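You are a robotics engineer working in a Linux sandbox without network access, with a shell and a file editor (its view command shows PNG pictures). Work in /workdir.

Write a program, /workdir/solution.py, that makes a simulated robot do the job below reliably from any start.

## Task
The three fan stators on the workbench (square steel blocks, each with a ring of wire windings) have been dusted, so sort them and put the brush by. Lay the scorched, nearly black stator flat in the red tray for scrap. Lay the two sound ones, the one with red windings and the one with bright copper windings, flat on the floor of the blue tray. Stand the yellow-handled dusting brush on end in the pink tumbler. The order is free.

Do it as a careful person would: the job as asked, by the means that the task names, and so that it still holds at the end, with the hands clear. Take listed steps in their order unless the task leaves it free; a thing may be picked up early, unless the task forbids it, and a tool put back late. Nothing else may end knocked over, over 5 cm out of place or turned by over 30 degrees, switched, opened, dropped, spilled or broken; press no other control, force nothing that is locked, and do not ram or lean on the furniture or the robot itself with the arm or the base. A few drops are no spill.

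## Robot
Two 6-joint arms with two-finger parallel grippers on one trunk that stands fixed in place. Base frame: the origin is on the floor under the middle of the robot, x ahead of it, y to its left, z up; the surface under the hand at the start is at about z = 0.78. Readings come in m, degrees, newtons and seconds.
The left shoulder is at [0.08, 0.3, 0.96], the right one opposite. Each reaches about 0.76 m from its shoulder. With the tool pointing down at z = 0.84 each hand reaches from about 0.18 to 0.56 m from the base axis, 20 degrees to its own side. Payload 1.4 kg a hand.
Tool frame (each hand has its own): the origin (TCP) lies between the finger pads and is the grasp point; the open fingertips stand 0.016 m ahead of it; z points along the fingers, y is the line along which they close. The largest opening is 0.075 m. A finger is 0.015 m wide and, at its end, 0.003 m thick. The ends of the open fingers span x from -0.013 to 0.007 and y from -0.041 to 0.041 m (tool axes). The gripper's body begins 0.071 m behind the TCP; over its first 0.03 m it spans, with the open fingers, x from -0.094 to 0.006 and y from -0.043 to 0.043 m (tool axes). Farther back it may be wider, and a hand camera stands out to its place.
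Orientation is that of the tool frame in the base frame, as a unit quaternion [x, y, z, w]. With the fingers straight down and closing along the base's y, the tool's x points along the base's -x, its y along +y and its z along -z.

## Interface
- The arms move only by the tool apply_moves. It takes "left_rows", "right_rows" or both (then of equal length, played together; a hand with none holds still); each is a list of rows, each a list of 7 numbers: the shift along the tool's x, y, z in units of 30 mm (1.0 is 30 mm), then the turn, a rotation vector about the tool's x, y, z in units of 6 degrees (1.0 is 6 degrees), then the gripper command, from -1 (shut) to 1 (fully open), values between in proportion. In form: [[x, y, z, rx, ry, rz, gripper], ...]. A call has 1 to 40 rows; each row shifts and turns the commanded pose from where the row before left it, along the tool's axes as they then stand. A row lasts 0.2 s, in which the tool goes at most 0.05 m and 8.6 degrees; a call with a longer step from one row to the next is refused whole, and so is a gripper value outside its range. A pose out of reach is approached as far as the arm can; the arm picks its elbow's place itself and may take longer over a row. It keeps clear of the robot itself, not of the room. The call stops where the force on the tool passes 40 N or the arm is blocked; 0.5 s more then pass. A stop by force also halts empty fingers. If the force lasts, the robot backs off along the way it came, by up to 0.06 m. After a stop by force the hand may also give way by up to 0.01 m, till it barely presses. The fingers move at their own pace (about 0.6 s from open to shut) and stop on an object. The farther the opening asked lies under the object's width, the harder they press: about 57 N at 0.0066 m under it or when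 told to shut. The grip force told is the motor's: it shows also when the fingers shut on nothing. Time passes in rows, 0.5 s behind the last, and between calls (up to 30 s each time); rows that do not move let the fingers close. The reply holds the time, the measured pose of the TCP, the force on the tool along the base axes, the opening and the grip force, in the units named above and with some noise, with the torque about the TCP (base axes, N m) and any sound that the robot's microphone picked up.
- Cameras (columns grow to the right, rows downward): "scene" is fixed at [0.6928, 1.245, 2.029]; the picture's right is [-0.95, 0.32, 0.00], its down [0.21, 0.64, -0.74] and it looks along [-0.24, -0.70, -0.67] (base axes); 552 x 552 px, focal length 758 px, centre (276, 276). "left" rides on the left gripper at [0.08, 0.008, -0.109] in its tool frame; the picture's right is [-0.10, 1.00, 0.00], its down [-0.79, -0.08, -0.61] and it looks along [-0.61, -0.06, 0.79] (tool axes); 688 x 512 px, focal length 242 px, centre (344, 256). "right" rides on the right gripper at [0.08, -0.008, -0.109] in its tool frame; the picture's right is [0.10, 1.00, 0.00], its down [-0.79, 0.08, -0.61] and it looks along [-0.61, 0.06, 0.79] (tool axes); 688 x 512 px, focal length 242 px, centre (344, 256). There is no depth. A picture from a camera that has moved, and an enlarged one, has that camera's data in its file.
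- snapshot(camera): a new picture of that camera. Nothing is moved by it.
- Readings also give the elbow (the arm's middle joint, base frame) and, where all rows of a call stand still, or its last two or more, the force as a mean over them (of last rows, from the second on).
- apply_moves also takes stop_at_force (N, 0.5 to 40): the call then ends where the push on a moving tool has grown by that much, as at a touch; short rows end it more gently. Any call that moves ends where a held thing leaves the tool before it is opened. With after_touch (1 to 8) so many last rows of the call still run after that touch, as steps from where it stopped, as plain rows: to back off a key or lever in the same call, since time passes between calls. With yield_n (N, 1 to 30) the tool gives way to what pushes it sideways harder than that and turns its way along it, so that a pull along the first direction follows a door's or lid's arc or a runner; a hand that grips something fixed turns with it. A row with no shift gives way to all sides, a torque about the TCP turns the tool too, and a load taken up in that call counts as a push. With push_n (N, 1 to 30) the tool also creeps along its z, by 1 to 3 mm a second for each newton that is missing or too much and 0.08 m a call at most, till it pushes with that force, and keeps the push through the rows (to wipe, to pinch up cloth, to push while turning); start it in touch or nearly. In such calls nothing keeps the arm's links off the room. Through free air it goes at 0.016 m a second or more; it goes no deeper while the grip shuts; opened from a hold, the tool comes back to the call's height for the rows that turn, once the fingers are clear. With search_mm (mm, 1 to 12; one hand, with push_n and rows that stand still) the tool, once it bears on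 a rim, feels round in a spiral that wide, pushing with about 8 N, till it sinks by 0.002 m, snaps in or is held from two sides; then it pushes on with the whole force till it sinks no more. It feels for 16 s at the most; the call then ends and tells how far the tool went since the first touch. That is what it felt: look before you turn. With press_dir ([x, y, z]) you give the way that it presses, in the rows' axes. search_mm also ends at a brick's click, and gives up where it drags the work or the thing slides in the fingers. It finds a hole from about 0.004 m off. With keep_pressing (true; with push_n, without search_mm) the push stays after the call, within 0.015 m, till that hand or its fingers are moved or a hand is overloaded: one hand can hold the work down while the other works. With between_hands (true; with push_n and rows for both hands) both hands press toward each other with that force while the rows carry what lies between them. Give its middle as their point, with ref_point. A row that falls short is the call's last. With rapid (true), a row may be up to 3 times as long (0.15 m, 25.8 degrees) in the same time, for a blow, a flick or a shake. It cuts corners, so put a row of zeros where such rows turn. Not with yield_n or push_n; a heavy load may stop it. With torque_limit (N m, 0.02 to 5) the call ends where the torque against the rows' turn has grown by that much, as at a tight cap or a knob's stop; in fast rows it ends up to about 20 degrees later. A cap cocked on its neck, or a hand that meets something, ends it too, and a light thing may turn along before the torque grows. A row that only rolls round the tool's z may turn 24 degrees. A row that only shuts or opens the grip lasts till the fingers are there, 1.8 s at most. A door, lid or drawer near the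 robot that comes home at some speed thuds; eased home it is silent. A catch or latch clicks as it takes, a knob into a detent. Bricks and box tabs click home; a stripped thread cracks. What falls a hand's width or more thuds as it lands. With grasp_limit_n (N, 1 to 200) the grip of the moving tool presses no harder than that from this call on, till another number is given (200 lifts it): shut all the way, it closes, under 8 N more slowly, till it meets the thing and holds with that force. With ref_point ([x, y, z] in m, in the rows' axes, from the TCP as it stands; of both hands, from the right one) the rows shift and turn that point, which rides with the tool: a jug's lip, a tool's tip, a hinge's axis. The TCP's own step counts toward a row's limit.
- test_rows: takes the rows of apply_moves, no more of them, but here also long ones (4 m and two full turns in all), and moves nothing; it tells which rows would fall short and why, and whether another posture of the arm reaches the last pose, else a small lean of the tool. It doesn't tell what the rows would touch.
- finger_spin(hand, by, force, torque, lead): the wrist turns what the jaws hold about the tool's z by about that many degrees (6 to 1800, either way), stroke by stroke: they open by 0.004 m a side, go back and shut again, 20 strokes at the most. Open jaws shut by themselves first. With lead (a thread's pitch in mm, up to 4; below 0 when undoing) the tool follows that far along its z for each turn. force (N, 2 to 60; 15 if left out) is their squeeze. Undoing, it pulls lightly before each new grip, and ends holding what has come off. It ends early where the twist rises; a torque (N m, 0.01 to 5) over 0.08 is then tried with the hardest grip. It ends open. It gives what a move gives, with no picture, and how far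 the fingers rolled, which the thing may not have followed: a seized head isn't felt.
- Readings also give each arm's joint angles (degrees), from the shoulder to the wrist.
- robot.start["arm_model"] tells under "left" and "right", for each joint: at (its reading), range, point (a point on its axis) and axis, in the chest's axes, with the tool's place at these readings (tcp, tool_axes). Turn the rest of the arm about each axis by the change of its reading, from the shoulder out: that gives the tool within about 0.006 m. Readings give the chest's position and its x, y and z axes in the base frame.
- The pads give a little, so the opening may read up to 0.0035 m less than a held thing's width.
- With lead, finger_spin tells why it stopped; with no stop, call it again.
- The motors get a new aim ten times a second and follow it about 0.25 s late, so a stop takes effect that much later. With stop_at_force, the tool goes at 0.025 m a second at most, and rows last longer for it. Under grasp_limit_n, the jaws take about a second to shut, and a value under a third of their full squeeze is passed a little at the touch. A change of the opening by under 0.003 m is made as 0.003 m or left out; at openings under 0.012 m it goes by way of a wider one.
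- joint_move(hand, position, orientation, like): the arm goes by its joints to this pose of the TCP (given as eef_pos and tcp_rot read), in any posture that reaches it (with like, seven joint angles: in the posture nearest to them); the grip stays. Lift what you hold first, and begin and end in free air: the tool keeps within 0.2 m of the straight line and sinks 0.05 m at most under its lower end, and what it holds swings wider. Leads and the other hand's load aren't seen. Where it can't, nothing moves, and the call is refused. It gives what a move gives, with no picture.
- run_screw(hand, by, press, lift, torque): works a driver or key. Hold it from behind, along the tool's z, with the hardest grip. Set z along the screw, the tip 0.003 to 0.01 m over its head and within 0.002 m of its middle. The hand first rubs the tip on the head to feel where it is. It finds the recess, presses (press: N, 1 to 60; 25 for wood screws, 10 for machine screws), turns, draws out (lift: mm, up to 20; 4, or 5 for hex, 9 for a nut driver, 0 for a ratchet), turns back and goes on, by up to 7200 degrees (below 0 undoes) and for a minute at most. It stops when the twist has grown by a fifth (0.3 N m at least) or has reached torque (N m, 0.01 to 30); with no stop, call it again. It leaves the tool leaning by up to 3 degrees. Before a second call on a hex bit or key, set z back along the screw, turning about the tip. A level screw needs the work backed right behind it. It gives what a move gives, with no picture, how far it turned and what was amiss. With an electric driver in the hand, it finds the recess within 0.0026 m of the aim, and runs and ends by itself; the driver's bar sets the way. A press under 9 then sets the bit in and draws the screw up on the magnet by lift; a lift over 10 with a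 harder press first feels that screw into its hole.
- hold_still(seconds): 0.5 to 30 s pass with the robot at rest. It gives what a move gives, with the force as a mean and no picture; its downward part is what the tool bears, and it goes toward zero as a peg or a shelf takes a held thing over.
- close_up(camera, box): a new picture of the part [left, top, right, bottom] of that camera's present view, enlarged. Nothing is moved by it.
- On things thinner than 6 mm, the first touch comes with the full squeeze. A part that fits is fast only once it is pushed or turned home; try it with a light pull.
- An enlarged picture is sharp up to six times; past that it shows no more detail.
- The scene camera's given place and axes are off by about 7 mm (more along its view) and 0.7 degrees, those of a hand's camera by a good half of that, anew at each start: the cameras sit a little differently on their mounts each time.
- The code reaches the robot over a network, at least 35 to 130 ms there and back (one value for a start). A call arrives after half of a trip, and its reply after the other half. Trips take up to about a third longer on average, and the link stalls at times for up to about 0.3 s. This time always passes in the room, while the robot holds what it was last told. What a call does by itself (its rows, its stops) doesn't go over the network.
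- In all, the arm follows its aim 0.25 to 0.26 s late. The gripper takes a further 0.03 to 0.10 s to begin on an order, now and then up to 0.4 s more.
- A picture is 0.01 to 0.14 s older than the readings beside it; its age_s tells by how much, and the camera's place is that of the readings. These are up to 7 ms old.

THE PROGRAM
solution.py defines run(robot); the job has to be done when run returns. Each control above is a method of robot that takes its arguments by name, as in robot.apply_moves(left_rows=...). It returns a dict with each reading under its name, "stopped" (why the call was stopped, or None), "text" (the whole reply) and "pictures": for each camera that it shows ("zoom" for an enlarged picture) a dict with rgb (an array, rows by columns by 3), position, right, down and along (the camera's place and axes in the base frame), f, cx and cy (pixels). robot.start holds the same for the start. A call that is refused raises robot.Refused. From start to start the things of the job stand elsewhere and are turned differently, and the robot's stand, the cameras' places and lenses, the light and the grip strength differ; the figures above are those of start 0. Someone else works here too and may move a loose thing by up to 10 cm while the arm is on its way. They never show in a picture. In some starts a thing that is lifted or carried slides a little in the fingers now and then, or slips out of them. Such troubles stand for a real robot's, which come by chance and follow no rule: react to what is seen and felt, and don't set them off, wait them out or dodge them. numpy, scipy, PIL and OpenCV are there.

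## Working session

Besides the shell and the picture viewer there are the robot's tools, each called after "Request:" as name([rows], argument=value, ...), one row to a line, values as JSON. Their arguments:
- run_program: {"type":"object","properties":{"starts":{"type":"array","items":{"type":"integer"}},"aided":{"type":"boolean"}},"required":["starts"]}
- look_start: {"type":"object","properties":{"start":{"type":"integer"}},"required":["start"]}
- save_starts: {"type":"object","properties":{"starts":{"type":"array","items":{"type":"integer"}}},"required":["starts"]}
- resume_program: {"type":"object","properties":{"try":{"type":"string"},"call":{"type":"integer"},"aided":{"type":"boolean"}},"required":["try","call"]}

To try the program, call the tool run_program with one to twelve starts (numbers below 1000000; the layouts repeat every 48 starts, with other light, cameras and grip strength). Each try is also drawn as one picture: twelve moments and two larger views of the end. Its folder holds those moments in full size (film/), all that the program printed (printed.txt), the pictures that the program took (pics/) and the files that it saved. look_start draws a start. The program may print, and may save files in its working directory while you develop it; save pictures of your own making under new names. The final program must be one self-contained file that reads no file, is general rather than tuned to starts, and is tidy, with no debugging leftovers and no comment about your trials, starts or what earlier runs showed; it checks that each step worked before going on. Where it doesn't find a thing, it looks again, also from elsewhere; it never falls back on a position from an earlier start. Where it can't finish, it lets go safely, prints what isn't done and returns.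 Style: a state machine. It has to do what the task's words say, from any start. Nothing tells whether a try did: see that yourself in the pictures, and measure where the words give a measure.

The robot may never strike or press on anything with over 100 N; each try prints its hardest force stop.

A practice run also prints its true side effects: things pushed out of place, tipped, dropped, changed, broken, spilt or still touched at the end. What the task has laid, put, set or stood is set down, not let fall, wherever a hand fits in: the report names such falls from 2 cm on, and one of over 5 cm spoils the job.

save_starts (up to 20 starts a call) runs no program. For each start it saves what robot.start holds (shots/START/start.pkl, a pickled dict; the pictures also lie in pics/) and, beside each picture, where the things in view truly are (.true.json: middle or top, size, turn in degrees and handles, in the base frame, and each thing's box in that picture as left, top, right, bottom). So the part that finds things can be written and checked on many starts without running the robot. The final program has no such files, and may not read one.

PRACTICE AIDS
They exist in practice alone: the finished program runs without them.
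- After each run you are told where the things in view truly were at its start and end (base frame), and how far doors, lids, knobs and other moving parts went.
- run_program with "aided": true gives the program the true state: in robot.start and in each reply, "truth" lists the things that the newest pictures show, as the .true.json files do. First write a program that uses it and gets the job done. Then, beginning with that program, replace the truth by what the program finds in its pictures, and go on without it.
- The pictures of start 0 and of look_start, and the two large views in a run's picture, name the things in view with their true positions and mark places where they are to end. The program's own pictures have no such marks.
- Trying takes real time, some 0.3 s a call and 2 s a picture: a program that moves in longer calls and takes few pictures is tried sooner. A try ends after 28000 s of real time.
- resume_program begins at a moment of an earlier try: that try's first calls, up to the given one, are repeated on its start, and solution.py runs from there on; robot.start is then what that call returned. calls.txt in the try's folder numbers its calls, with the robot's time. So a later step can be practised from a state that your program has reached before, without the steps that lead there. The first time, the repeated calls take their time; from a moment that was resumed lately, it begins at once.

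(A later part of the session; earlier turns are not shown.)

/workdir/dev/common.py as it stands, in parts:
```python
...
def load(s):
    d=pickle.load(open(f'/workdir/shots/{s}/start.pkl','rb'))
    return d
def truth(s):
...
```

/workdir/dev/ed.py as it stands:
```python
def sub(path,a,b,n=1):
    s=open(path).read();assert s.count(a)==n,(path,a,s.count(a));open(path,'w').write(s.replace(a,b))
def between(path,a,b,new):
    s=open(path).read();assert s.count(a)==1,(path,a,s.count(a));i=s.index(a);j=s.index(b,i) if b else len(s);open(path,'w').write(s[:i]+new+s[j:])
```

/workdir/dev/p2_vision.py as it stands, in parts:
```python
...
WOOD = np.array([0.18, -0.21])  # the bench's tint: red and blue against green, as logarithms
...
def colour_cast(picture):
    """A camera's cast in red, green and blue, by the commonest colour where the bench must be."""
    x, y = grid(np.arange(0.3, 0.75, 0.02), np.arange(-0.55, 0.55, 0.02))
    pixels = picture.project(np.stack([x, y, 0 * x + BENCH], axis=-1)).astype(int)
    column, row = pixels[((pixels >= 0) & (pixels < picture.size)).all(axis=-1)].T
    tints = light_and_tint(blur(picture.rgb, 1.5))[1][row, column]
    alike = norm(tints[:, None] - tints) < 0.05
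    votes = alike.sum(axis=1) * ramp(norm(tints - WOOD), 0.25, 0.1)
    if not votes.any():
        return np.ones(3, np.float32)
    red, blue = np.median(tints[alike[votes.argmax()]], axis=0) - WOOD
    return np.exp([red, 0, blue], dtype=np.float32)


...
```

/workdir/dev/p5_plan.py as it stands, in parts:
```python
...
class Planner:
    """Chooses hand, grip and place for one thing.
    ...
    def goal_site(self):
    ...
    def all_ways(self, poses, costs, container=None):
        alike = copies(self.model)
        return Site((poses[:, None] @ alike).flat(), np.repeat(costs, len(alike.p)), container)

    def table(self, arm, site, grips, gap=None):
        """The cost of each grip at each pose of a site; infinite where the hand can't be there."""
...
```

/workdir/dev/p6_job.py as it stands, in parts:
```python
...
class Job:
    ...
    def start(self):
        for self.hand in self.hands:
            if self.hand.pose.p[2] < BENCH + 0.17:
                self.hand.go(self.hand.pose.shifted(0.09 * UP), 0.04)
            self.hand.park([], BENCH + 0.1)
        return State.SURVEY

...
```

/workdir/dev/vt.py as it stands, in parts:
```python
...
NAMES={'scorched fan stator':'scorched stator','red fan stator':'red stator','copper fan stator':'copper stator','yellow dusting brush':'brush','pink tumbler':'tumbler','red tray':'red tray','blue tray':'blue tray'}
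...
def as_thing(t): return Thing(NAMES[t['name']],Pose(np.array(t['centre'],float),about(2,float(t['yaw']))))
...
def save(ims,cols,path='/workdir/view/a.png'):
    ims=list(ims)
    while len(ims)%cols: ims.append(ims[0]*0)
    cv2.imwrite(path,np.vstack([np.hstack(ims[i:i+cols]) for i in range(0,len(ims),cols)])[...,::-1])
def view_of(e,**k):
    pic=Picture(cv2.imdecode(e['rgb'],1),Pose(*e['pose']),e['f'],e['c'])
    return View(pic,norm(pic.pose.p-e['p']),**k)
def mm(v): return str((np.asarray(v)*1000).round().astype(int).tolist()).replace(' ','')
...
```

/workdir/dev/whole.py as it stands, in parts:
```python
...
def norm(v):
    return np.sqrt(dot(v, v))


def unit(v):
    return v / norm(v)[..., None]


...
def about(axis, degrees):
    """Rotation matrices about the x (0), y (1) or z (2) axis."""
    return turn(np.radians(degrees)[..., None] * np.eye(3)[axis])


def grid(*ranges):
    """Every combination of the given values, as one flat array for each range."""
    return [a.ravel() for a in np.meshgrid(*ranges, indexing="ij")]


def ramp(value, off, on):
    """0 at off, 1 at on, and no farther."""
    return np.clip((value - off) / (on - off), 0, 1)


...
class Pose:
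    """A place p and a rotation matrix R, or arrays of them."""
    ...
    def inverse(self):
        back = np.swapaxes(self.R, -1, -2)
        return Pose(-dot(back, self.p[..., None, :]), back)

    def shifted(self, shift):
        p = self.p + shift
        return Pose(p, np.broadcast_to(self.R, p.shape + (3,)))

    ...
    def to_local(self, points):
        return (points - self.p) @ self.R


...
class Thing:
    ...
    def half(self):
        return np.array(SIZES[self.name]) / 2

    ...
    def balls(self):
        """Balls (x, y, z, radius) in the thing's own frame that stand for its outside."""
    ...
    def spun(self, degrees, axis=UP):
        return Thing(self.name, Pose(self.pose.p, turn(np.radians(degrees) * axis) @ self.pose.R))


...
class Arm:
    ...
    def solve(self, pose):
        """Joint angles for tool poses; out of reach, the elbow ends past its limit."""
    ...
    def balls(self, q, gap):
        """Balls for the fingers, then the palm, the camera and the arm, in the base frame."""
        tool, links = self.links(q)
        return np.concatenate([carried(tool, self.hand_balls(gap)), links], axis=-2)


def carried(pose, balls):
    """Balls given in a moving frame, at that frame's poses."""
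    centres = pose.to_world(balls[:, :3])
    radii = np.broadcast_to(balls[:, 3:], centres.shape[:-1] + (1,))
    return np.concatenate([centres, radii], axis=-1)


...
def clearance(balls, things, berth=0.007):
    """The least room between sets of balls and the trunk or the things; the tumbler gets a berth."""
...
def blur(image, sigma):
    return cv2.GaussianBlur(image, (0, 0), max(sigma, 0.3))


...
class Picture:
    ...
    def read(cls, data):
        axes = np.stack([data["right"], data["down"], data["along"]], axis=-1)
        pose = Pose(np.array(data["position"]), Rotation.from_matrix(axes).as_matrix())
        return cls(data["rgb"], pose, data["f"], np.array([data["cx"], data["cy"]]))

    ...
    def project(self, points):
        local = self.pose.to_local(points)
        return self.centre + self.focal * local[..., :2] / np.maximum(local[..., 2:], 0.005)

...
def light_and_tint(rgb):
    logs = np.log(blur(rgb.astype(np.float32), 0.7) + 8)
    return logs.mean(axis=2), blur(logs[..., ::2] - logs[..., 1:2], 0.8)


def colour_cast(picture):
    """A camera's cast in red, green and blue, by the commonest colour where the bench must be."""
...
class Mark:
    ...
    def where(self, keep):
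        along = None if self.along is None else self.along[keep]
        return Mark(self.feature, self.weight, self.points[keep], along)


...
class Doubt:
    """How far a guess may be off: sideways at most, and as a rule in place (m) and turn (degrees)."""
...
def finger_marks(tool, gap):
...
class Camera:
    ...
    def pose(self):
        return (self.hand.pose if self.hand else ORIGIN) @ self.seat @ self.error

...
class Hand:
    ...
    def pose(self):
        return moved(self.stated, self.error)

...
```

View /workdir/view/a.png

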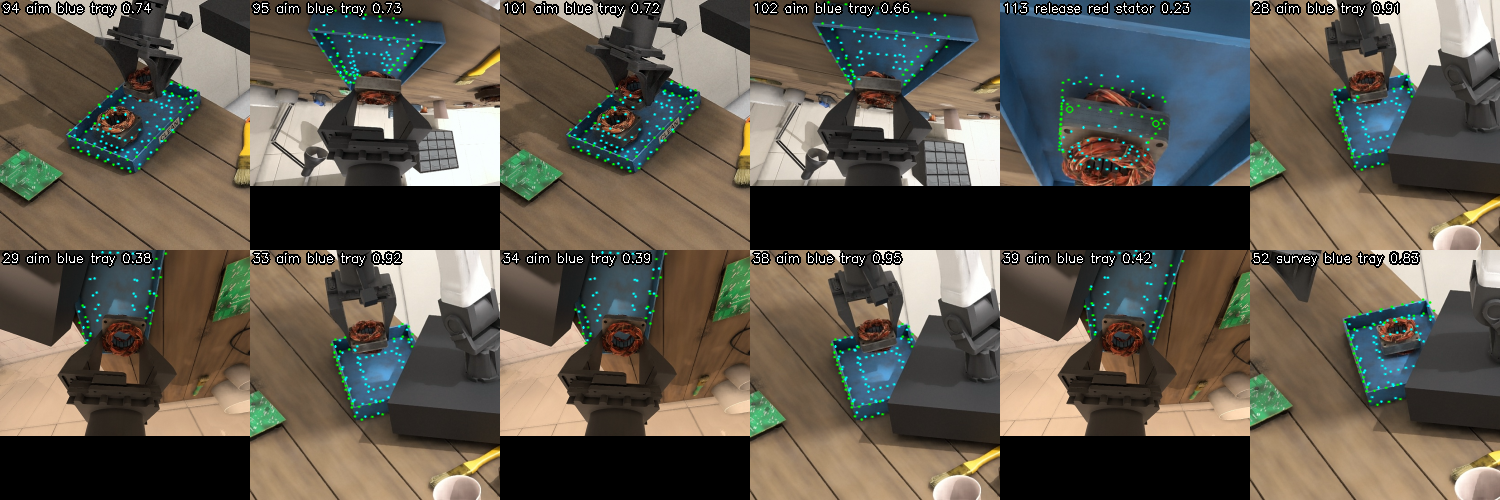

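```bash
cd /workdir/dev; cat > t49.py <<'E'
from vt import *
from common import *
F=pickle.load(open('../runs/024_start154/fits.pkl','rb'))
T={}
for e in F:
    if e['state']=='survey' and e['n']>125 and e['match']>.55: print(e['n'],e['name'],round(e['match'],2),mm(e['p']))
T={NAMES[t['name']]:as_thing(t) for t in truth(10) if t['name'] in NAMES and 'centre' in t}
T['red stator']=Thing('red stator',Pose(np.array([-.021,-.502,.802]),about(2,118.)));T['scorched stator']=Thing('scorched stator',Pose(np.array([.43,-.14,.805]),about(2,40.)))
T['blue tray']=Thing('blue tray',T['blue tray'].pose.shifted([.002,.003,0]))
print(mm(T['blue tray'].pose.to_local(T['red stator'].pose.p)))
for tight in(False,True):
    P=Planner('copper stator',T,None,lambda s:0,tight);s=P.goal_site();print(len(s.costs)//8)
    c=P.table(Arm(-1),s,P.grips).reshape(-1,8,len(P.grips.p)).min(axis=(1,2)) if len(s.costs) else []
    for p,k in list(zip(s.poses.p[::8],c))[:12]: print(mm(T['blue tray'].pose.to_local(p)),k)
E
python3 t49.py | tail -32; tail -5 ../runs/024_start154/trace.txt | cut -c1-200; cat common.py; ls ../runs/024_start154/pics | head -5
```

```text
132 tumbler 0.57 [359,-266,829]
135 red tray 0.87 [431,-137,805]
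136 blue tray 0.83 [4,-494,794]
137 red stator 0.6 [427,-141,802]
137 copper stator 0.74 [433,-140,806]
138 red stator 0.68 [-21,-505,802]
139 copper stator 0.69 [387,-425,804]
139 scorched stator 0.78 [431,-141,805]
139 red stator 0.68 [-21,-505,802]
139 copper stator 0.69 [387,-425,804]
142 brush 0.61 [351,-278,866]
[-26,6,8]
1
[54,-24,12] inf
1
[54,-24,12] inf
126 122.9 RELEASE z [-5] true [-4,-9,-9]
129 127.2 SURVEY
142 133.1   found scene tumtu[1,-1] redtr[1,-1] blutr[2,3] scost[1,-1] redst[2,0] copst[2,0] brubr[5,2]tilt77
142 133.1 SEARCH
142 133.1 CHOOSE
import pickle, json, numpy as np, cv2
def load(s):
    d=pickle.load(open(f'/workdir/shots/{s}/start.pkl','rb'))
    return d
def truth(s):
    out={}
    lst=[]
    for c in ('scene','left','right'):
        t=json.load(open(f'/workdir/shots/{s}/pics/000_{c}.true.json'))
        for th in t['things']:
            key=(th['name'],tuple(th.get('centre',th.get('top'))))
            if key not in out:
                out[key]=th; th['cam']=c
    return list(out.values())
000_left.json
000_left.png
000_right.json
000_right.png
000_scene.json
```

```bash
cd /workdir/dev; cat > t50.py <<'E'
from vt import *
from common import *
for lay in range(48):
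  T={NAMES[t['name']]:as_thing(t) for t in truth(lay) if t['name'] in NAMES and 'centre' in t}
  for n in STATORS[1:]: T.pop(n)
  P=Planner('copper stator',T,None,lambda s:0,True);c=T['blue tray'];spare=c.half[:2]-.046
  xs,ys=np.linspace(-1,1,9)*spare[0],np.linspace(-1,1,5)*spare[1]
  x,y,sp=grid(xs,ys,[0.,15,75]);poses=c.pose@Pose(np.stack([x,y,0*x+.003-.014+.0235],-1),about(2,sp))
  room=clearance(carried(poses,P.model.balls()),P.others)
  s=P.all_ways(poses,np.where(room>.007,0,np.inf),c)
  C=np.min([P.table(Arm(k),s,P.grips)+P.against for k in(1,-1)],axis=(0,2)).reshape(9,5,-1).min(axis=2)
  if C.max()>4: print(lay);print(np.round(C.T,1))
E
python3 t50.py
```

```text
0
[[inf 1.  0.  0.  0.  0.  0.  1.  inf]
 [1.3 1.  0.  0.  0.  0.  0.  1.  1.3]
 [0.1 0.1 0.  0.  0.  0.  0.  0.1 0.1]
 [1.3 1.  0.  0.  0.  0.  0.  1.  1.3]
 [inf 1.  0.  0.  0.  0.  0.  1.  inf]]
1
[[inf 1.  0.  0.  0.  0.  0.  1.  inf]
 [1.3 1.  0.  0.  0.  0.  0.  1.  1.3]
 [0.1 0.1 0.  0.  0.  0.  0.  0.1 0.1]
 [1.3 1.  0.  0.  0.  0.  0.  1.  1.3]
 [inf 1.  0.  0.  0.  0.  0.  1.  inf]]
2
[[inf 1.  0.  0.  0.  0.  0.  1.  inf]
 [1.3 1.  0.  0.  0.  0.  0.  1.  1.3]
 [0.1 0.1 0.  0.  0.  0.  0.  0.1 0.1]
 [1.3 1.  0.  0.  0.  0.  0.  1.  1.3]
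 [inf 1.  0.  0.  0.  0.  0.  1.  inf]]
3
[[inf 1.  0.  0.  0.  0.  0.  1.  inf]
 [1.3 1.  0.  0.  0.  0.  0.  1.  1.3]
 [0.1 0.1 0.  0.  0.  0.  0.  0.1 0.1]
 [1.3 1.  0.  0.  0.  0.  0.  1.  1.3]
 [inf 1.  0.  0.  0.  0.  0.  1.  inf]]
4
[[inf 1.  0.  0.  0.  0.  0.  1.  inf]
 [1.3 1.  0.  0.  0.  0.  0.  1.  1.3]
 [0.1 0.1 0.  0.  0.  0.  0.  0.1 0.1]
 [1.3 1.  0.  0.  0.  0.  0.  1.  1.3]
 [inf 1.  0.  0.  0.  0.  0.  1.  inf]]
5
[[inf 1.  0.  0.  0.  0.  0.  1.  inf]
 [1.3 1.  0.  0.  0.  0.  0.  1.  1.3]
 [0.1 0.1 0.  0.  0.  0.  0.  0.1 0.1]
 [1.3 1.  0.  0.  0.  0.  0.  1.  1.3]
 [inf 1.  0.  0.  0.  0.  0.  1.  inf]]
6
[[inf 1.  0.  0.  0.  0.  0.  1.  inf]
 [1.3 1.  0.  0.  0.  0.  0.  1.  1.3]
 [0.1 0.1 0.  0.  0.  0.  0.  0.1 0.1]
 [1.3 1.  0.  0.  0.  0.  0.  1.  1.3]
 [inf 1.  0.  0.  0.  0.  0.  1.  inf]]
7
[[inf 1.  0.  0.  0.  0.  0.  1.  inf]
 [1.3 1.  0.  0.  0.  0.  0.  1.  1.3]
 [0.1 0.1 0.  0.  0.  0.  0.  0.1 0.1]
 [1.3 1.  0.  0.  0.  0.  0.  1.  1.3]
 [inf 1.  0.  0.  0.  0.  0.  1.  inf]]
8
[[inf 1.  0.  0.  0.  0.  0.  1.  inf]
 [1.3 1.  0.  0.  0.  0.  0.  1.  1.3]
 [0.1 0.1 0.  0.  0.  0.  0.  0.1 0.1]
 [1.3 1.  0.  0.  0.  0.  0.  1.  1.3]
 [inf 1.  0.  0.  0.  0.  0.  1.  inf]]
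9
[[inf 1.  0.  0.  0.  0.  0.  1.  inf]
 [1.3 1.  0.  0.  0.  0.  0.  1.  1.3]
 [0.1 0.1 0.  0.  0.  0.  0.  0.1 0.1]
 [1.3 1.  0.  0.  0.  0.  0.  1.  1.3]
 [inf 1.  0.  0.  0.  0.  0.  1.  inf]]
10
[[inf 1.  0.  0.  0.  0.  0.  1.  inf]
 [1.3 1.  0.  0.  0.  0.  0.  1.  2.1]
 [0.1 0.1 0.  0.  0.  0.  0.  1.  inf]
 [1.3 1.  0.  0.  0.  0.  inf inf inf]
 [inf 1.  0.  0.1 inf inf inf inf inf]]
11
[[inf 1.1 0.  0.  0.  0.  0.  1.  inf]
 [1.3 1.  0.  0.  0.  0.  0.  1.  1.3]
 [0.1 0.1 0.  0.  0.  0.  0.  0.1 0.1]
 [1.3 1.  0.  0.  0.  0.  0.  1.  1.3]
 [inf 1.  0.  0.  0.  0.  0.  1.  inf]]
12
[[inf 1.  0.  0.  0.  0.  0.  1.  inf]
 [1.3 1.  0.  0.  0.  0.  0.  1.  1.3]
 [0.1 0.1 0.  0.  0.  0.  0.  0.1 0.1]
 [1.3 1.  0.  0.  0.  0.  0.  1.  1.3]
 [inf 1.  0.  0.  0.  0.  0.  1.  inf]]
13
[[inf 1.  0.  0.  0.  0.  0.  1.  inf]
 [1.3 1.  0.  0.  0.  0.  0.  1.  1.3]
 [0.1 0.1 0.  0.  0.  0.  0.  0.1 0.1]
 [1.3 1.  0.  0.  0.  0.  0.  1.  1.3]
 [inf 1.  0.  0.  0.  0.  0.  1.  inf]]
14
[[inf 1.  0.  0.  0.  0.  0.  1.  inf]
 [1.3 1.  0.  0.  0.  0.  0.  1.  1.3]
 [0.1 0.1 0.  0.  0.  0.  0.  0.1 0.1]
 [1.3 1.  0.  0.  0.  0.  0.  1.  1.3]
 [inf 1.  0.  0.  0.  0.  0.  1.  inf]]
15
[[inf 1.  0.  0.  0.  0.  0.  1.  inf]
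 [1.3 1.  0.  0.  0.  0.  0.  1.  1.3]
 [0.1 0.1 0.  0.  0.  0.  0.  0.1 0.1]
 [1.3 1.  0.  0.  0.  0.  0.  1.  1.3]
 [inf 1.  0.  0.  0.  0.  0.  1.  inf]]
16
[[inf 1.  0.  0.  0.  0.  0.  1.  inf]
 [1.3 1.  0.  0.  0.  0.  0.  1.  1.3]
 [0.1 0.1 0.  0.  0.  0.  0.  0.1 0.1]
 [1.3 1.  0.  0.  0.  0.  0.  1.  1.3]
 [inf 1.  0.  0.  0.  0.  0.  1.  inf]]
17
[[inf 1.  0.  0.  0.  0.  0.  1.  inf]
 [1.3 1.  0.  0.  0.  0.  0.  1.  1.3]
 [0.1 0.1 0.  0.  0.  0.  0.  0.1 0.1]
 [1.3 1.  0.  0.  0.  0.  0.  1.  1.3]
 [inf 1.  0.  0.  0.  0.  0.  1.  inf]]
18
[[inf 1.  0.  0.  0.  0.  0.  1.  inf]
 [1.3 1.  0.  0.  0.  0.  0.  1.  1.3]
 [0.1 0.1 0.  0.  0.  0.  0.  0.1 0.1]
 [1.3 1.  0.  0.  0.  0.  0.  1.  1.3]
 [inf 1.  0.  0.  0.  0.  0.  1.  inf]]
19
[[inf 1.  0.  0.  0.  0.  0.  1.  inf]
 [1.3 1.  0.  0.  0.  0.  0.  1.  1.3]
 [0.1 0.1 0.  0.  0.  0.  0.  0.1 0.1]
 [1.3 1.  0.  0.  0.  0.  0.  1.  1.3]
 [inf 1.  0.  0.  0.  0.  0.  1.  inf]]
20
[[inf 1.  0.  0.  0.  0.  0.  1.  inf]
 [1.3 1.  0.  0.  0.  0.  0.  1.  1.3]
 [0.1 0.1 0.  0.  0.  0.  0.  0.1 0.1]
 [1.3 1.  0.  0.  0.  0.  0.  1.  1.3]
 [inf 1.  0.  0.  0.  0.  0.  1.  inf]]
21
[[inf 1.  0.  0.  0.  0.  0.  1.  inf]
 [1.3 1.  0.  0.  0.  0.  0.  1.  1.3]
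 [0.1 0.1 0.  0.  0.  0.  0.  0.1 0.1]
 [1.3 1.  0.  0.  0.  0.  0.  1.  1.3]
 [inf 1.  0.  0.  0.  0.  0.  1.  inf]]
22
[[inf 1.  0.  0.  0.  0.  0.  1.  inf]
 [1.3 1.  0.  0.  0.  0.  0.  1.  1.3]
 [0.1 0.1 0.  0.  0.  0.  0.  0.1 0.1]
 [1.3 1.  0.  0.  0.  0.  0.  1.  1.3]
 [inf 1.  0.  0.  0.  0.  0.  1.  inf]]
23
[[inf 1.  0.  0.  0.  0.  0.  1.  inf]
 [1.3 1.  0.  0.  0.  0.  0.  1.  1.3]
 [0.1 0.1 0.  0.  0.  0.  0.  0.1 0.1]
 [1.3 1.  0.  0.  0.  0.  0.  1.  1.3]
 [inf 1.  0.  0.  0.  0.  0.  1.  inf]]
24
[[inf 1.  0.  0.  0.  0.  0.  1.  inf]
 [1.3 1.  0.  0.  0.  0.  0.  1.  1.3]
 [0.1 0.1 0.  0.  0.  0.  0.  0.1 0.1]
 [1.3 1.  0.  0.  0.  0.  0.  1.  1.3]
 [inf 1.  0.  0.  0.  0.  0.  1.  inf]]
25
[[inf 1.  0.  0.  0.  0.  0.  1.  inf]
 [1.3 1.  0.  0.  0.  0.  0.  1.  1.3]
 [0.1 0.1 0.  0.  0.  0.  0.  0.1 0.1]
 [1.3 1.  0.  0.  0.  0.  0.  1.  1.3]
 [inf 1.  0.  0.  0.  0.  0.  1.  inf]]
26
[[inf 1.1 0.  0.  0.  0.  0.  1.  inf]
 [1.3 1.  0.  0.  0.  0.  0.  1.  1.3]
 [0.1 0.1 0.  0.  0.  0.  0.  0.1 0.1]
 [1.3 1.  0.  0.  0.  0.  0.  1.  1.3]
 [inf 1.  0.  0.  0.  0.  0.  1.  inf]]
27
[[inf 1.  0.  0.  0.  0.  0.  1.  inf]
 [1.3 1.  0.  0.  0.  0.  0.  1.  1.3]
 [0.1 0.1 0.  0.  0.  0.  0.  0.1 0.1]
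 [1.3 1.  0.  0.  0.  0.  0.  1.  1.3]
 [inf 1.  0.  0.  0.  0.  0.  1.  inf]]
28
[[inf 1.  0.  0.  0.  0.  0.  1.  inf]
 [1.3 1.  0.  0.  0.  0.  0.  1.  1.3]
 [0.1 0.1 0.  0.  0.  0.  0.  0.1 0.1]
 [1.3 1.  0.  0.  0.  0.  0.  1.  1.3]
 [inf 1.  0.  0.  0.  0.  0.  1.  inf]]
29
[[inf 1.  0.  0.  0.  0.  0.  1.  inf]
 [1.3 1.  0.  0.  0.  0.  0.  1.  1.3]
 [0.1 0.1 0.  0.  0.  0.  0.  0.1 0.1]
 [1.3 1.  0.  0.  0.  0.  0.  1.  1.3]
 [inf 1.  0.  0.  0.  0.  0.  1.  inf]]
30
[[inf 1.  0.  0.  0.  0.  0.  1.  inf]
 [1.3 1.  0.  0.  0.  0.  0.  1.  1.3]
 [0.1 0.1 0.  0.  0.  0.  0.  0.1 0.1]
 [1.3 1.  0.  0.  0.  0.  0.  1.  1.3]
 [inf 1.  0.  0.  0.  0.  0.  1.  inf]]
31
[[inf 1.  0.  0.  0.  0.  0.  1.  inf]
 [1.3 1.  0.  0.  0.  0.  0.  1.  1.3]
 [0.1 0.1 0.  0.  0.  0.  0.  0.1 0.1]
 [1.3 1.  0.  0.  0.  0.  0.  1.  1.3]
 [inf 1.  0.  0.  0.  0.  0.  1.  inf]]
32
[[inf 1.  0.  0.  0.  0.  0.  1.  inf]
 [1.3 1.  0.  0.  0.  0.  0.  1.  1.3]
 [0.1 0.1 0.  0.  0.  0.  0.  0.1 0.1]
 [1.3 1.  0.  0.  0.  0.  0.  1.  1.3]
 [inf 1.  0.  0.  0.  0.  0.  1.  inf]]
33
[[inf 1.  0.  0.  0.  0.  0.  1.  inf]
 [1.3 1.  0.  0.  0.  0.  0.  1.  1.3]
 [0.1 0.1 0.  0.  0.  0.  0.  0.1 0.1]
 [1.3 1.  0.  0.  0.  0.  0.  1.  1.3]
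 [inf 1.  0.  0.  0.  0.  0.  1.  inf]]
34
[[inf 1.  0.  0.  0.  0.  0.  1.  inf]
 [1.3 1.  0.  0.  0.  0.  0.  1.  1.3]
 [0.1 0.1 0.  0.  0.  0.  0.  0.1 0.1]
 [1.3 1.  0.  0.  0.  0.  0.  1.  1.3]
 [inf 1.  0.  0.  0.  0.  0.  1.  inf]]
35
[[inf 1.  0.  0.  0.  0.  0.  1.  inf]
 [1.3 1.  0.  0.  0.  0.  0.  1.  1.3]
 [0.1 0.1 0.  0.  0.  0.  0.  0.1 0.1]
 [1.3 1.  0.  0.  0.  0.  0.  1.  1.3]
 [inf 1.  0.  0.  0.  0.  0.  1.  inf]]
36
[[inf 1.  0.  0.  0.  0.  0.  1.  inf]
 [1.3 1.  0.  0.  0.  0.  0.  1.  1.3]
 [0.1 0.1 0.  0.  0.  0.  0.  0.1 0.1]
 [1.3 1.  0.  0.  0.  0.  0.  1.  1.3]
 [inf 1.  0.  0.  0.  0.  0.  1.  inf]]
37
[[inf 1.  0.  0.  0.  0.  0.1 1.2 inf]
 [1.3 1.  0.  0.  0.  0.  0.1 1.1 1.5]
 [0.1 0.1 0.  0.  0.  0.  0.1 0.2 0.3]
 [1.3 1.  0.  0.  0.  0.1 0.1 1.2 1.5]
 [inf 1.1 0.  0.  0.1 0.1 0.2 1.4 inf]]
38
[[inf 1.  0.  0.  0.  0.  0.  1.  inf]
 [1.3 1.  0.  0.  0.  0.  0.  1.  1.3]
 [0.1 0.1 0.  0.  0.  0.  0.  0.1 0.1]
 [1.3 1.  0.  0.  0.  0.  0.  1.  1.3]
 [inf 1.  0.  0.  0.  0.  0.  1.  inf]]
39
[[inf 1.  0.  0.  0.  0.  0.  1.1 inf]
 [1.3 1.  0.  0.  0.  0.  0.  1.  1.3]
 [0.1 0.1 0.  0.  0.  0.  0.  0.1 0.1]
 [1.3 1.  0.  0.  0.  0.  0.  1.  1.3]
 [inf 1.  0.  0.  0.  0.  0.  1.  inf]]
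40
[[inf 1.  0.  0.  0.  0.  0.  1.  inf]
 [1.3 1.  0.  0.  0.  0.  0.  1.  1.3]
 [0.1 0.1 0.  0.  0.  0.  0.  0.1 0.1]
 [1.3 1.  0.  0.  0.  0.  0.  1.  1.3]
 [inf 1.  0.  0.  0.  0.  0.  1.  inf]]
41
[[inf 1.  0.  0.  0.  0.  0.  1.  inf]
 [1.3 1.  0.  0.  0.  0.  0.  1.  1.3]
 [0.1 0.1 0.  0.  0.  0.  0.  0.1 0.1]
 [1.3 1.  0.  0.  0.  0.  0.  1.  1.3]
 [inf 1.  0.  0.  0.  0.  0.  1.  inf]]
42
[[inf 1.  0.  0.  0.  0.  0.  1.  inf]
 [1.3 1.  0.  0.  0.  0.  0.  1.  1.3]
 [0.1 0.1 0.  0.  0.  0.  0.  0.1 0.1]
 [1.3 1.  0.  0.  0.  0.  0.  1.  1.3]
 [inf 1.  0.  0.  0.  0.  0.  1.  inf]]
43
[[inf 1.  0.  0.  0.  0.  0.  1.  inf]
 [1.3 1.  0.  0.  0.  0.  0.  1.  1.3]
 [0.1 0.1 0.  0.  0.  0.  0.  0.1 0.1]
 [1.3 1.  0.  0.  0.  0.  0.  1.  1.3]
 [inf 1.  0.  0.  0.  0.  0.  1.  inf]]
44
[[inf 1.  0.  0.  0.  0.  0.  1.  inf]
 [1.3 1.  0.  0.  0.  0.  0.  1.  1.3]
 [0.1 0.1 0.  0.  0.  0.  0.  0.1 0.1]
 [1.3 1.  0.  0.  0.  0.  0.  1.  1.3]
 [inf 1.1 0.  0.  0.  0.  0.  1.  inf]]
45
[[inf 1.  0.  0.  0.  0.  0.  1.  inf]
 [1.3 1.  0.  0.  0.  0.  0.  1.  1.3]
 [0.1 0.1 0.  0.  0.  0.  0.  0.1 0.1]
 [1.3 1.  0.  0.  0.  0.  0.  1.  1.3]
 [inf 1.  0.  0.  0.  0.  0.  1.1 inf]]
46
[[inf 1.  0.  0.  0.  0.  0.  1.  inf]
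 [1.3 1.  0.  0.  0.  0.  0.  1.  1.3]
 [0.1 0.1 0.  0.  0.  0.  0.  0.1 0.1]
 [1.3 1.  0.  0.  0.  0.  0.  1.  1.3]
 [inf 1.1 0.  0.  0.  0.  0.  1.1 inf]]
47
[[inf 1.  0.  0.  0.  0.  0.  1.  inf]
 [1.3 1.  0.  0.  0.  0.  0.  1.  1.3]
 [0.1 0.1 0.  0.  0.  0.  0.  0.1 0.1]
 [1.3 1.  0.  0.  0.  0.  0.  1.  1.3]
 [inf 1.  0.  0.  0.  0.  0.  1.  inf]]
```

```bash
cd /workdir/dev; cat > t51.py <<'E'
from vt import *
from common import *
import os
rows=[];ims=[]
for s in list(range(48))+list(range(200,259)):
    if not os.path.exists(f'/workdir/shots/{s}/start.pkl'): continue
    st=load(s)
    for h in('left','right'):
        pic=Picture.read(st['pictures'][h]);cast=colour_cast(pic)
        tool=Pose(np.array(st[h+'_eef_pos']),Rotation.from_quat(st[h+'_tcp_rot']).as_matrix())
        px=pic.project(finger_marks(tool,.075)[1].points).astype(int)
        t=light_and_tint(blur(pic.rgb,1.5))[1][px[:,1],px[:,0]];g=np.median(t,axis=0)
        rows.append((s,h,np.log(cast[::2]),g))
D=np.array([r[3]-r[2] for r in rows]);print(len(D),np.median(D,0),D.std(0),'cast sd',np.array([r[2] for r in rows]).std(0))
m=np.median(D,0)
for r,d in zip(rows,D):
    if norm(d-m)>.09: print(r[0],r[1],np.round(r[2],2),np.round(r[3],2),np.round(d-m,2))
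for h in ('left','right'):
    import json
    j=json.load(open(f'../runs/024_start154/pics/000_{h}.json'));j['rgb']=cv2.imread(f'../runs/024_start154/pics/000_{h}.png')[...,::-1].copy()
    ims.append(j['rgb'])
    try: print(h,np.log(colour_cast(Picture.read(j))))
    except Exception as e: print(e,j.keys())
save(ims,2)
E
python3 t51.py
```

```text
214 [ 0.03858755 -0.0112272 ] [0.03160726 0.0255125 ] cast sd [0.0240047  0.01771939]
10 right [-0.05  0.06] [ 0.02 -0.05] [ 0.03 -0.1 ]
21 left [ 0.07 -0.02] [ 0.21 -0.06] [ 0.1  -0.03]
32 left [-0.02  0.01] [ 0.15 -0.02] [ 0.12 -0.02]
44 left [-0.02  0.  ] [ 0.1  -0.05] [ 0.09 -0.04]
45 left [-0.01  0.02] [ 0.17 -0.02] [ 0.14 -0.03]
202 right [-0.02  0.02] [ 0.08 -0.11] [ 0.06 -0.12]
213 left [0.01 0.01] [ 0.13 -0.04] [ 0.08 -0.03]
216 left [-0.01 -0.01] [ 0.11 -0.07] [ 0.08 -0.05]
221 left [0. 0.] [ 0.13 -0.05] [ 0.09 -0.04]
250 right [-0.    0.04] [ 0.07 -0.06] [ 0.04 -0.08]
left [0.01411044 0.         0.00227169]
right [-0.10943705  0.          0.14168794]
```

View /workdir/view/a.png

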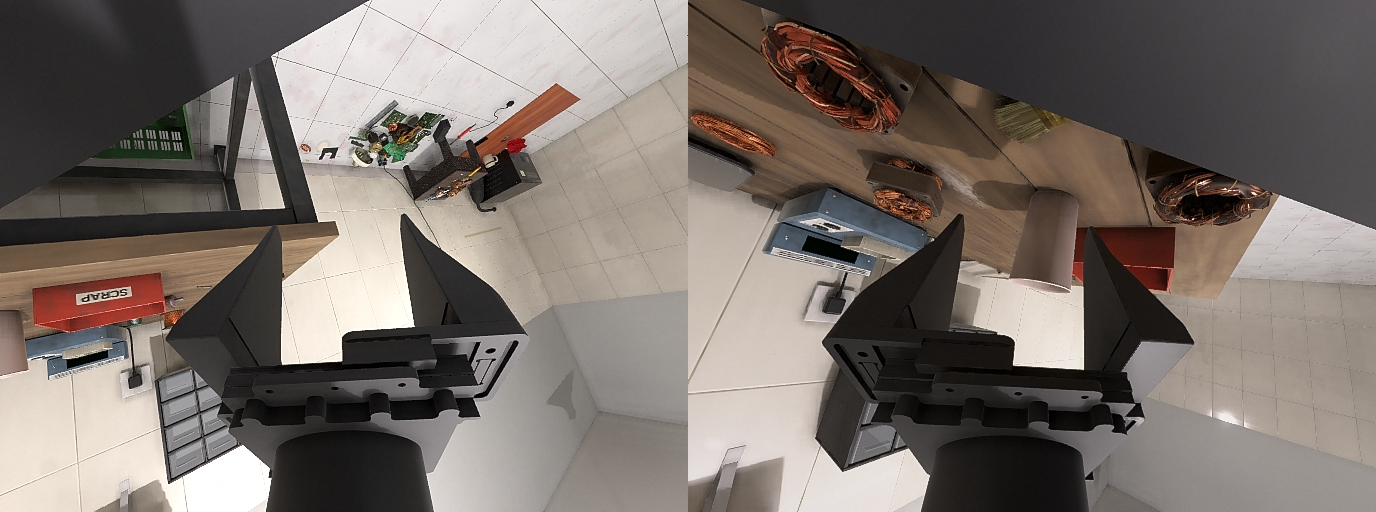

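```bash
cd /workdir/dev; cat > t52.py <<'E'
from vt import *
from common import *
import os,json
P=[]
for d in sorted(glob.glob('/workdir/runs/*/pics'))+sorted(glob.glob('/workdir/shots/*/pics')):
    s=d.split('/')[-2].split('start')[-1]
    if s in [p[0] for p in P] or d.split('/')[-2][:3] in('016','022'): continue
    try:
        for h in('scene','left','right'):
            j=json.load(open(f'{d}/000_{h}.json'));j['rgb']=cv2.imread(f'{d}/000_{h}.png')[...,::-1].copy()
            P.append((s,h,np.log(colour_cast(Picture.read(j)))[::2]))
    except Exception as e: pass
for h in('scene','left','right'):
    A=np.array([p[2] for p in P if p[1]==h]);print(h,len(A),A.mean(0).round(3),A.std(0).round(3),[(p[0],p[2].round(2).tolist()) for p in P if p[1]==h and norm(p[2])>.07],'none',(norm(A)==0).sum())
E
python3 t52.py | sed 's/[0-9]\{9,\}//g'; python3 - <<'E'
from ed import *
sub('/workdir/dev/p2_vision.py','''    votes = alike.sum(axis=1) * ramp(norm(tints - WOOD), 0.25, 0.1)
    if not votes.any():
''','''    votes = alike.sum(axis=1) * np.exp(-(norm(tints - WOOD) / 0.075) ** 2)
    if votes.max(initial=0) < 3:
''')
E
python3 t52.py | sed 's/[0-9]\{9,\}//g'
```

```text
scene 147 [-0.002  0.018] [0.022 0.022] [('96', [0., -0.]), ('133', [-0., 0.]), ('100', [-0., 0.]), ('13', [-0., 0.]), ('242', [-0., 0.]), ('256', [0., -0.]), ('32', [-0., 0.])] none 0
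left 147 [0.006 0.003] [0.025 0.026] [('84', [0., -0.]), ('98', [-0.0, 0.]), ('101', [0., -0.]), ('2', [-0., 0.]), ('21', [0., -0.]), ('211', [0., -0.]), ('33', [0., -0.])] none 0
right 147 [-0.003  0.003] [0.027 0.027] [('58', [-0., 0.]), ('106', [-0., 0.]), ('154', [-0., 0.]), ('10', [-0., 0.]), ('19', [0., -0.]), ('243', [-0., 0.]), ('248', [-0., 0.]), ('37', [0., -0.])] none 0
scene 147 [-0.001  0.016] [0.021 0.019] [('100', [-0., 0.]), ('256', [0., -0.])] none 0
left 147 [0.006 0.001] [0.024 0.017] [('84', [0., -0.]), ('101', [0., -0.]), ('2', [-0., 0.]), ('211', [0., -0.]), ('33', [0., -0.])] none 1
right 147 [0. 0.] [0.024 0.018] [('243', [-0., 0.]), ('248', [-0., 0.]), ('37', [0., -0.])] none 0
```

```bash
cd /workdir/dev; cat > t53.py <<'E'
from vt import *
from common import load
from multiprocessing import Pool
st=load(0);seat={}
for h in('left','right'):
    tool=Pose(np.array(st[h+'_eef_pos']),Rotation.from_quat(st[h+'_tcp_rot']).as_matrix());seat[h]=tool.inverse()@Picture.read(st['pictures'][h]).pose
E=[]
for d in sorted(glob.glob(sys.argv[1])):
    F=pickle.load(open(d+'/fits.pkl','rb'))
    for e in F:
        if e['state']=='aim' and 'tray' in e['name'] and e['pose'][0][2]>1.4:
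            p=[k for k in F if k['n']==e['n']-1 and 'stator' in k['name']]
            if p and p[0]['truth']: E.append((d[8:],e,p[0]))
def one(a):
    d,e,k=a;g=Pose(*k['guess'][0]);cam=Pose(*k['pose'])
    h=min(seat,key=lambda h:abs((cam@seat[h].inverse()).to_local(g.p)[1]));tool=cam@seat[h].inverse();arm=Arm(1 if h=='left' else -1)
    v=view_of(e,solids=[trunk_distance],balls=arm.balls(arm.solve(tool),.061));ld=Thing(k['name'],g)
    seen,m=fit(v,[ld.spun(s) for s in(-5,5)],Doubt(0.03,0.008,0.0,1.5,10.0),v.picture.pose.R)
    ray=unit(seen.pose.p-v.eye);p=seen.pose.p+ray*dot(g.p-seen.pose.p,ray);bias=np.array(e['p'])-e['truth']['centre']
    return m,g.p-k['truth']['centre']-bias,p-k['truth']['centre']-bias,f"{d[9:]}:{e['n']}"
with Pool(2) as p: R=p.map(one,E)
M=np.array([r[0] for r in R]);A=np.array([r[1] for r in R])*1e3;B=np.array([r[2] for r in R])*1e3
print(len(R),'match q',np.quantile(M,[0,.1,.25,.5,.9]).round(2));ok=M>.42
print('rms before',np.sqrt((A[ok]**2).mean(0)).round(1),'after',np.sqrt((B[ok]**2).mean(0)).round(1))
for r,a,b in zip(R,A,B):
    if norm(b[:2])>9 or norm(a[:2])>14: print(r[3],round(r[0],2),mm(r[1]),mm(r[2]))
E
python3 t53.py '../runs/02[14]*'
```

```text
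64 match q [0.   0.17 0.23 0.37 0.54]
rms before [6.9 4.5 4.4] after [3.6 2.6 2.3]
101:115 0.46 [-16,12,13] [6,6,2]
113:101 0.31 [-18,5,16] [4,4,2]
114:33 0.18 [0,-5,1] [-6,-15,-6]
115:108 0.2 [3,4,-3] [-9,12,2]
154:28 0.42 [-19,0,4] [-9,-5,-4]
154:33 0.48 [-19,0,4] [-10,-5,-4]
154:38 0.42 [-13,-9,3] [-9,-4,-5]
```

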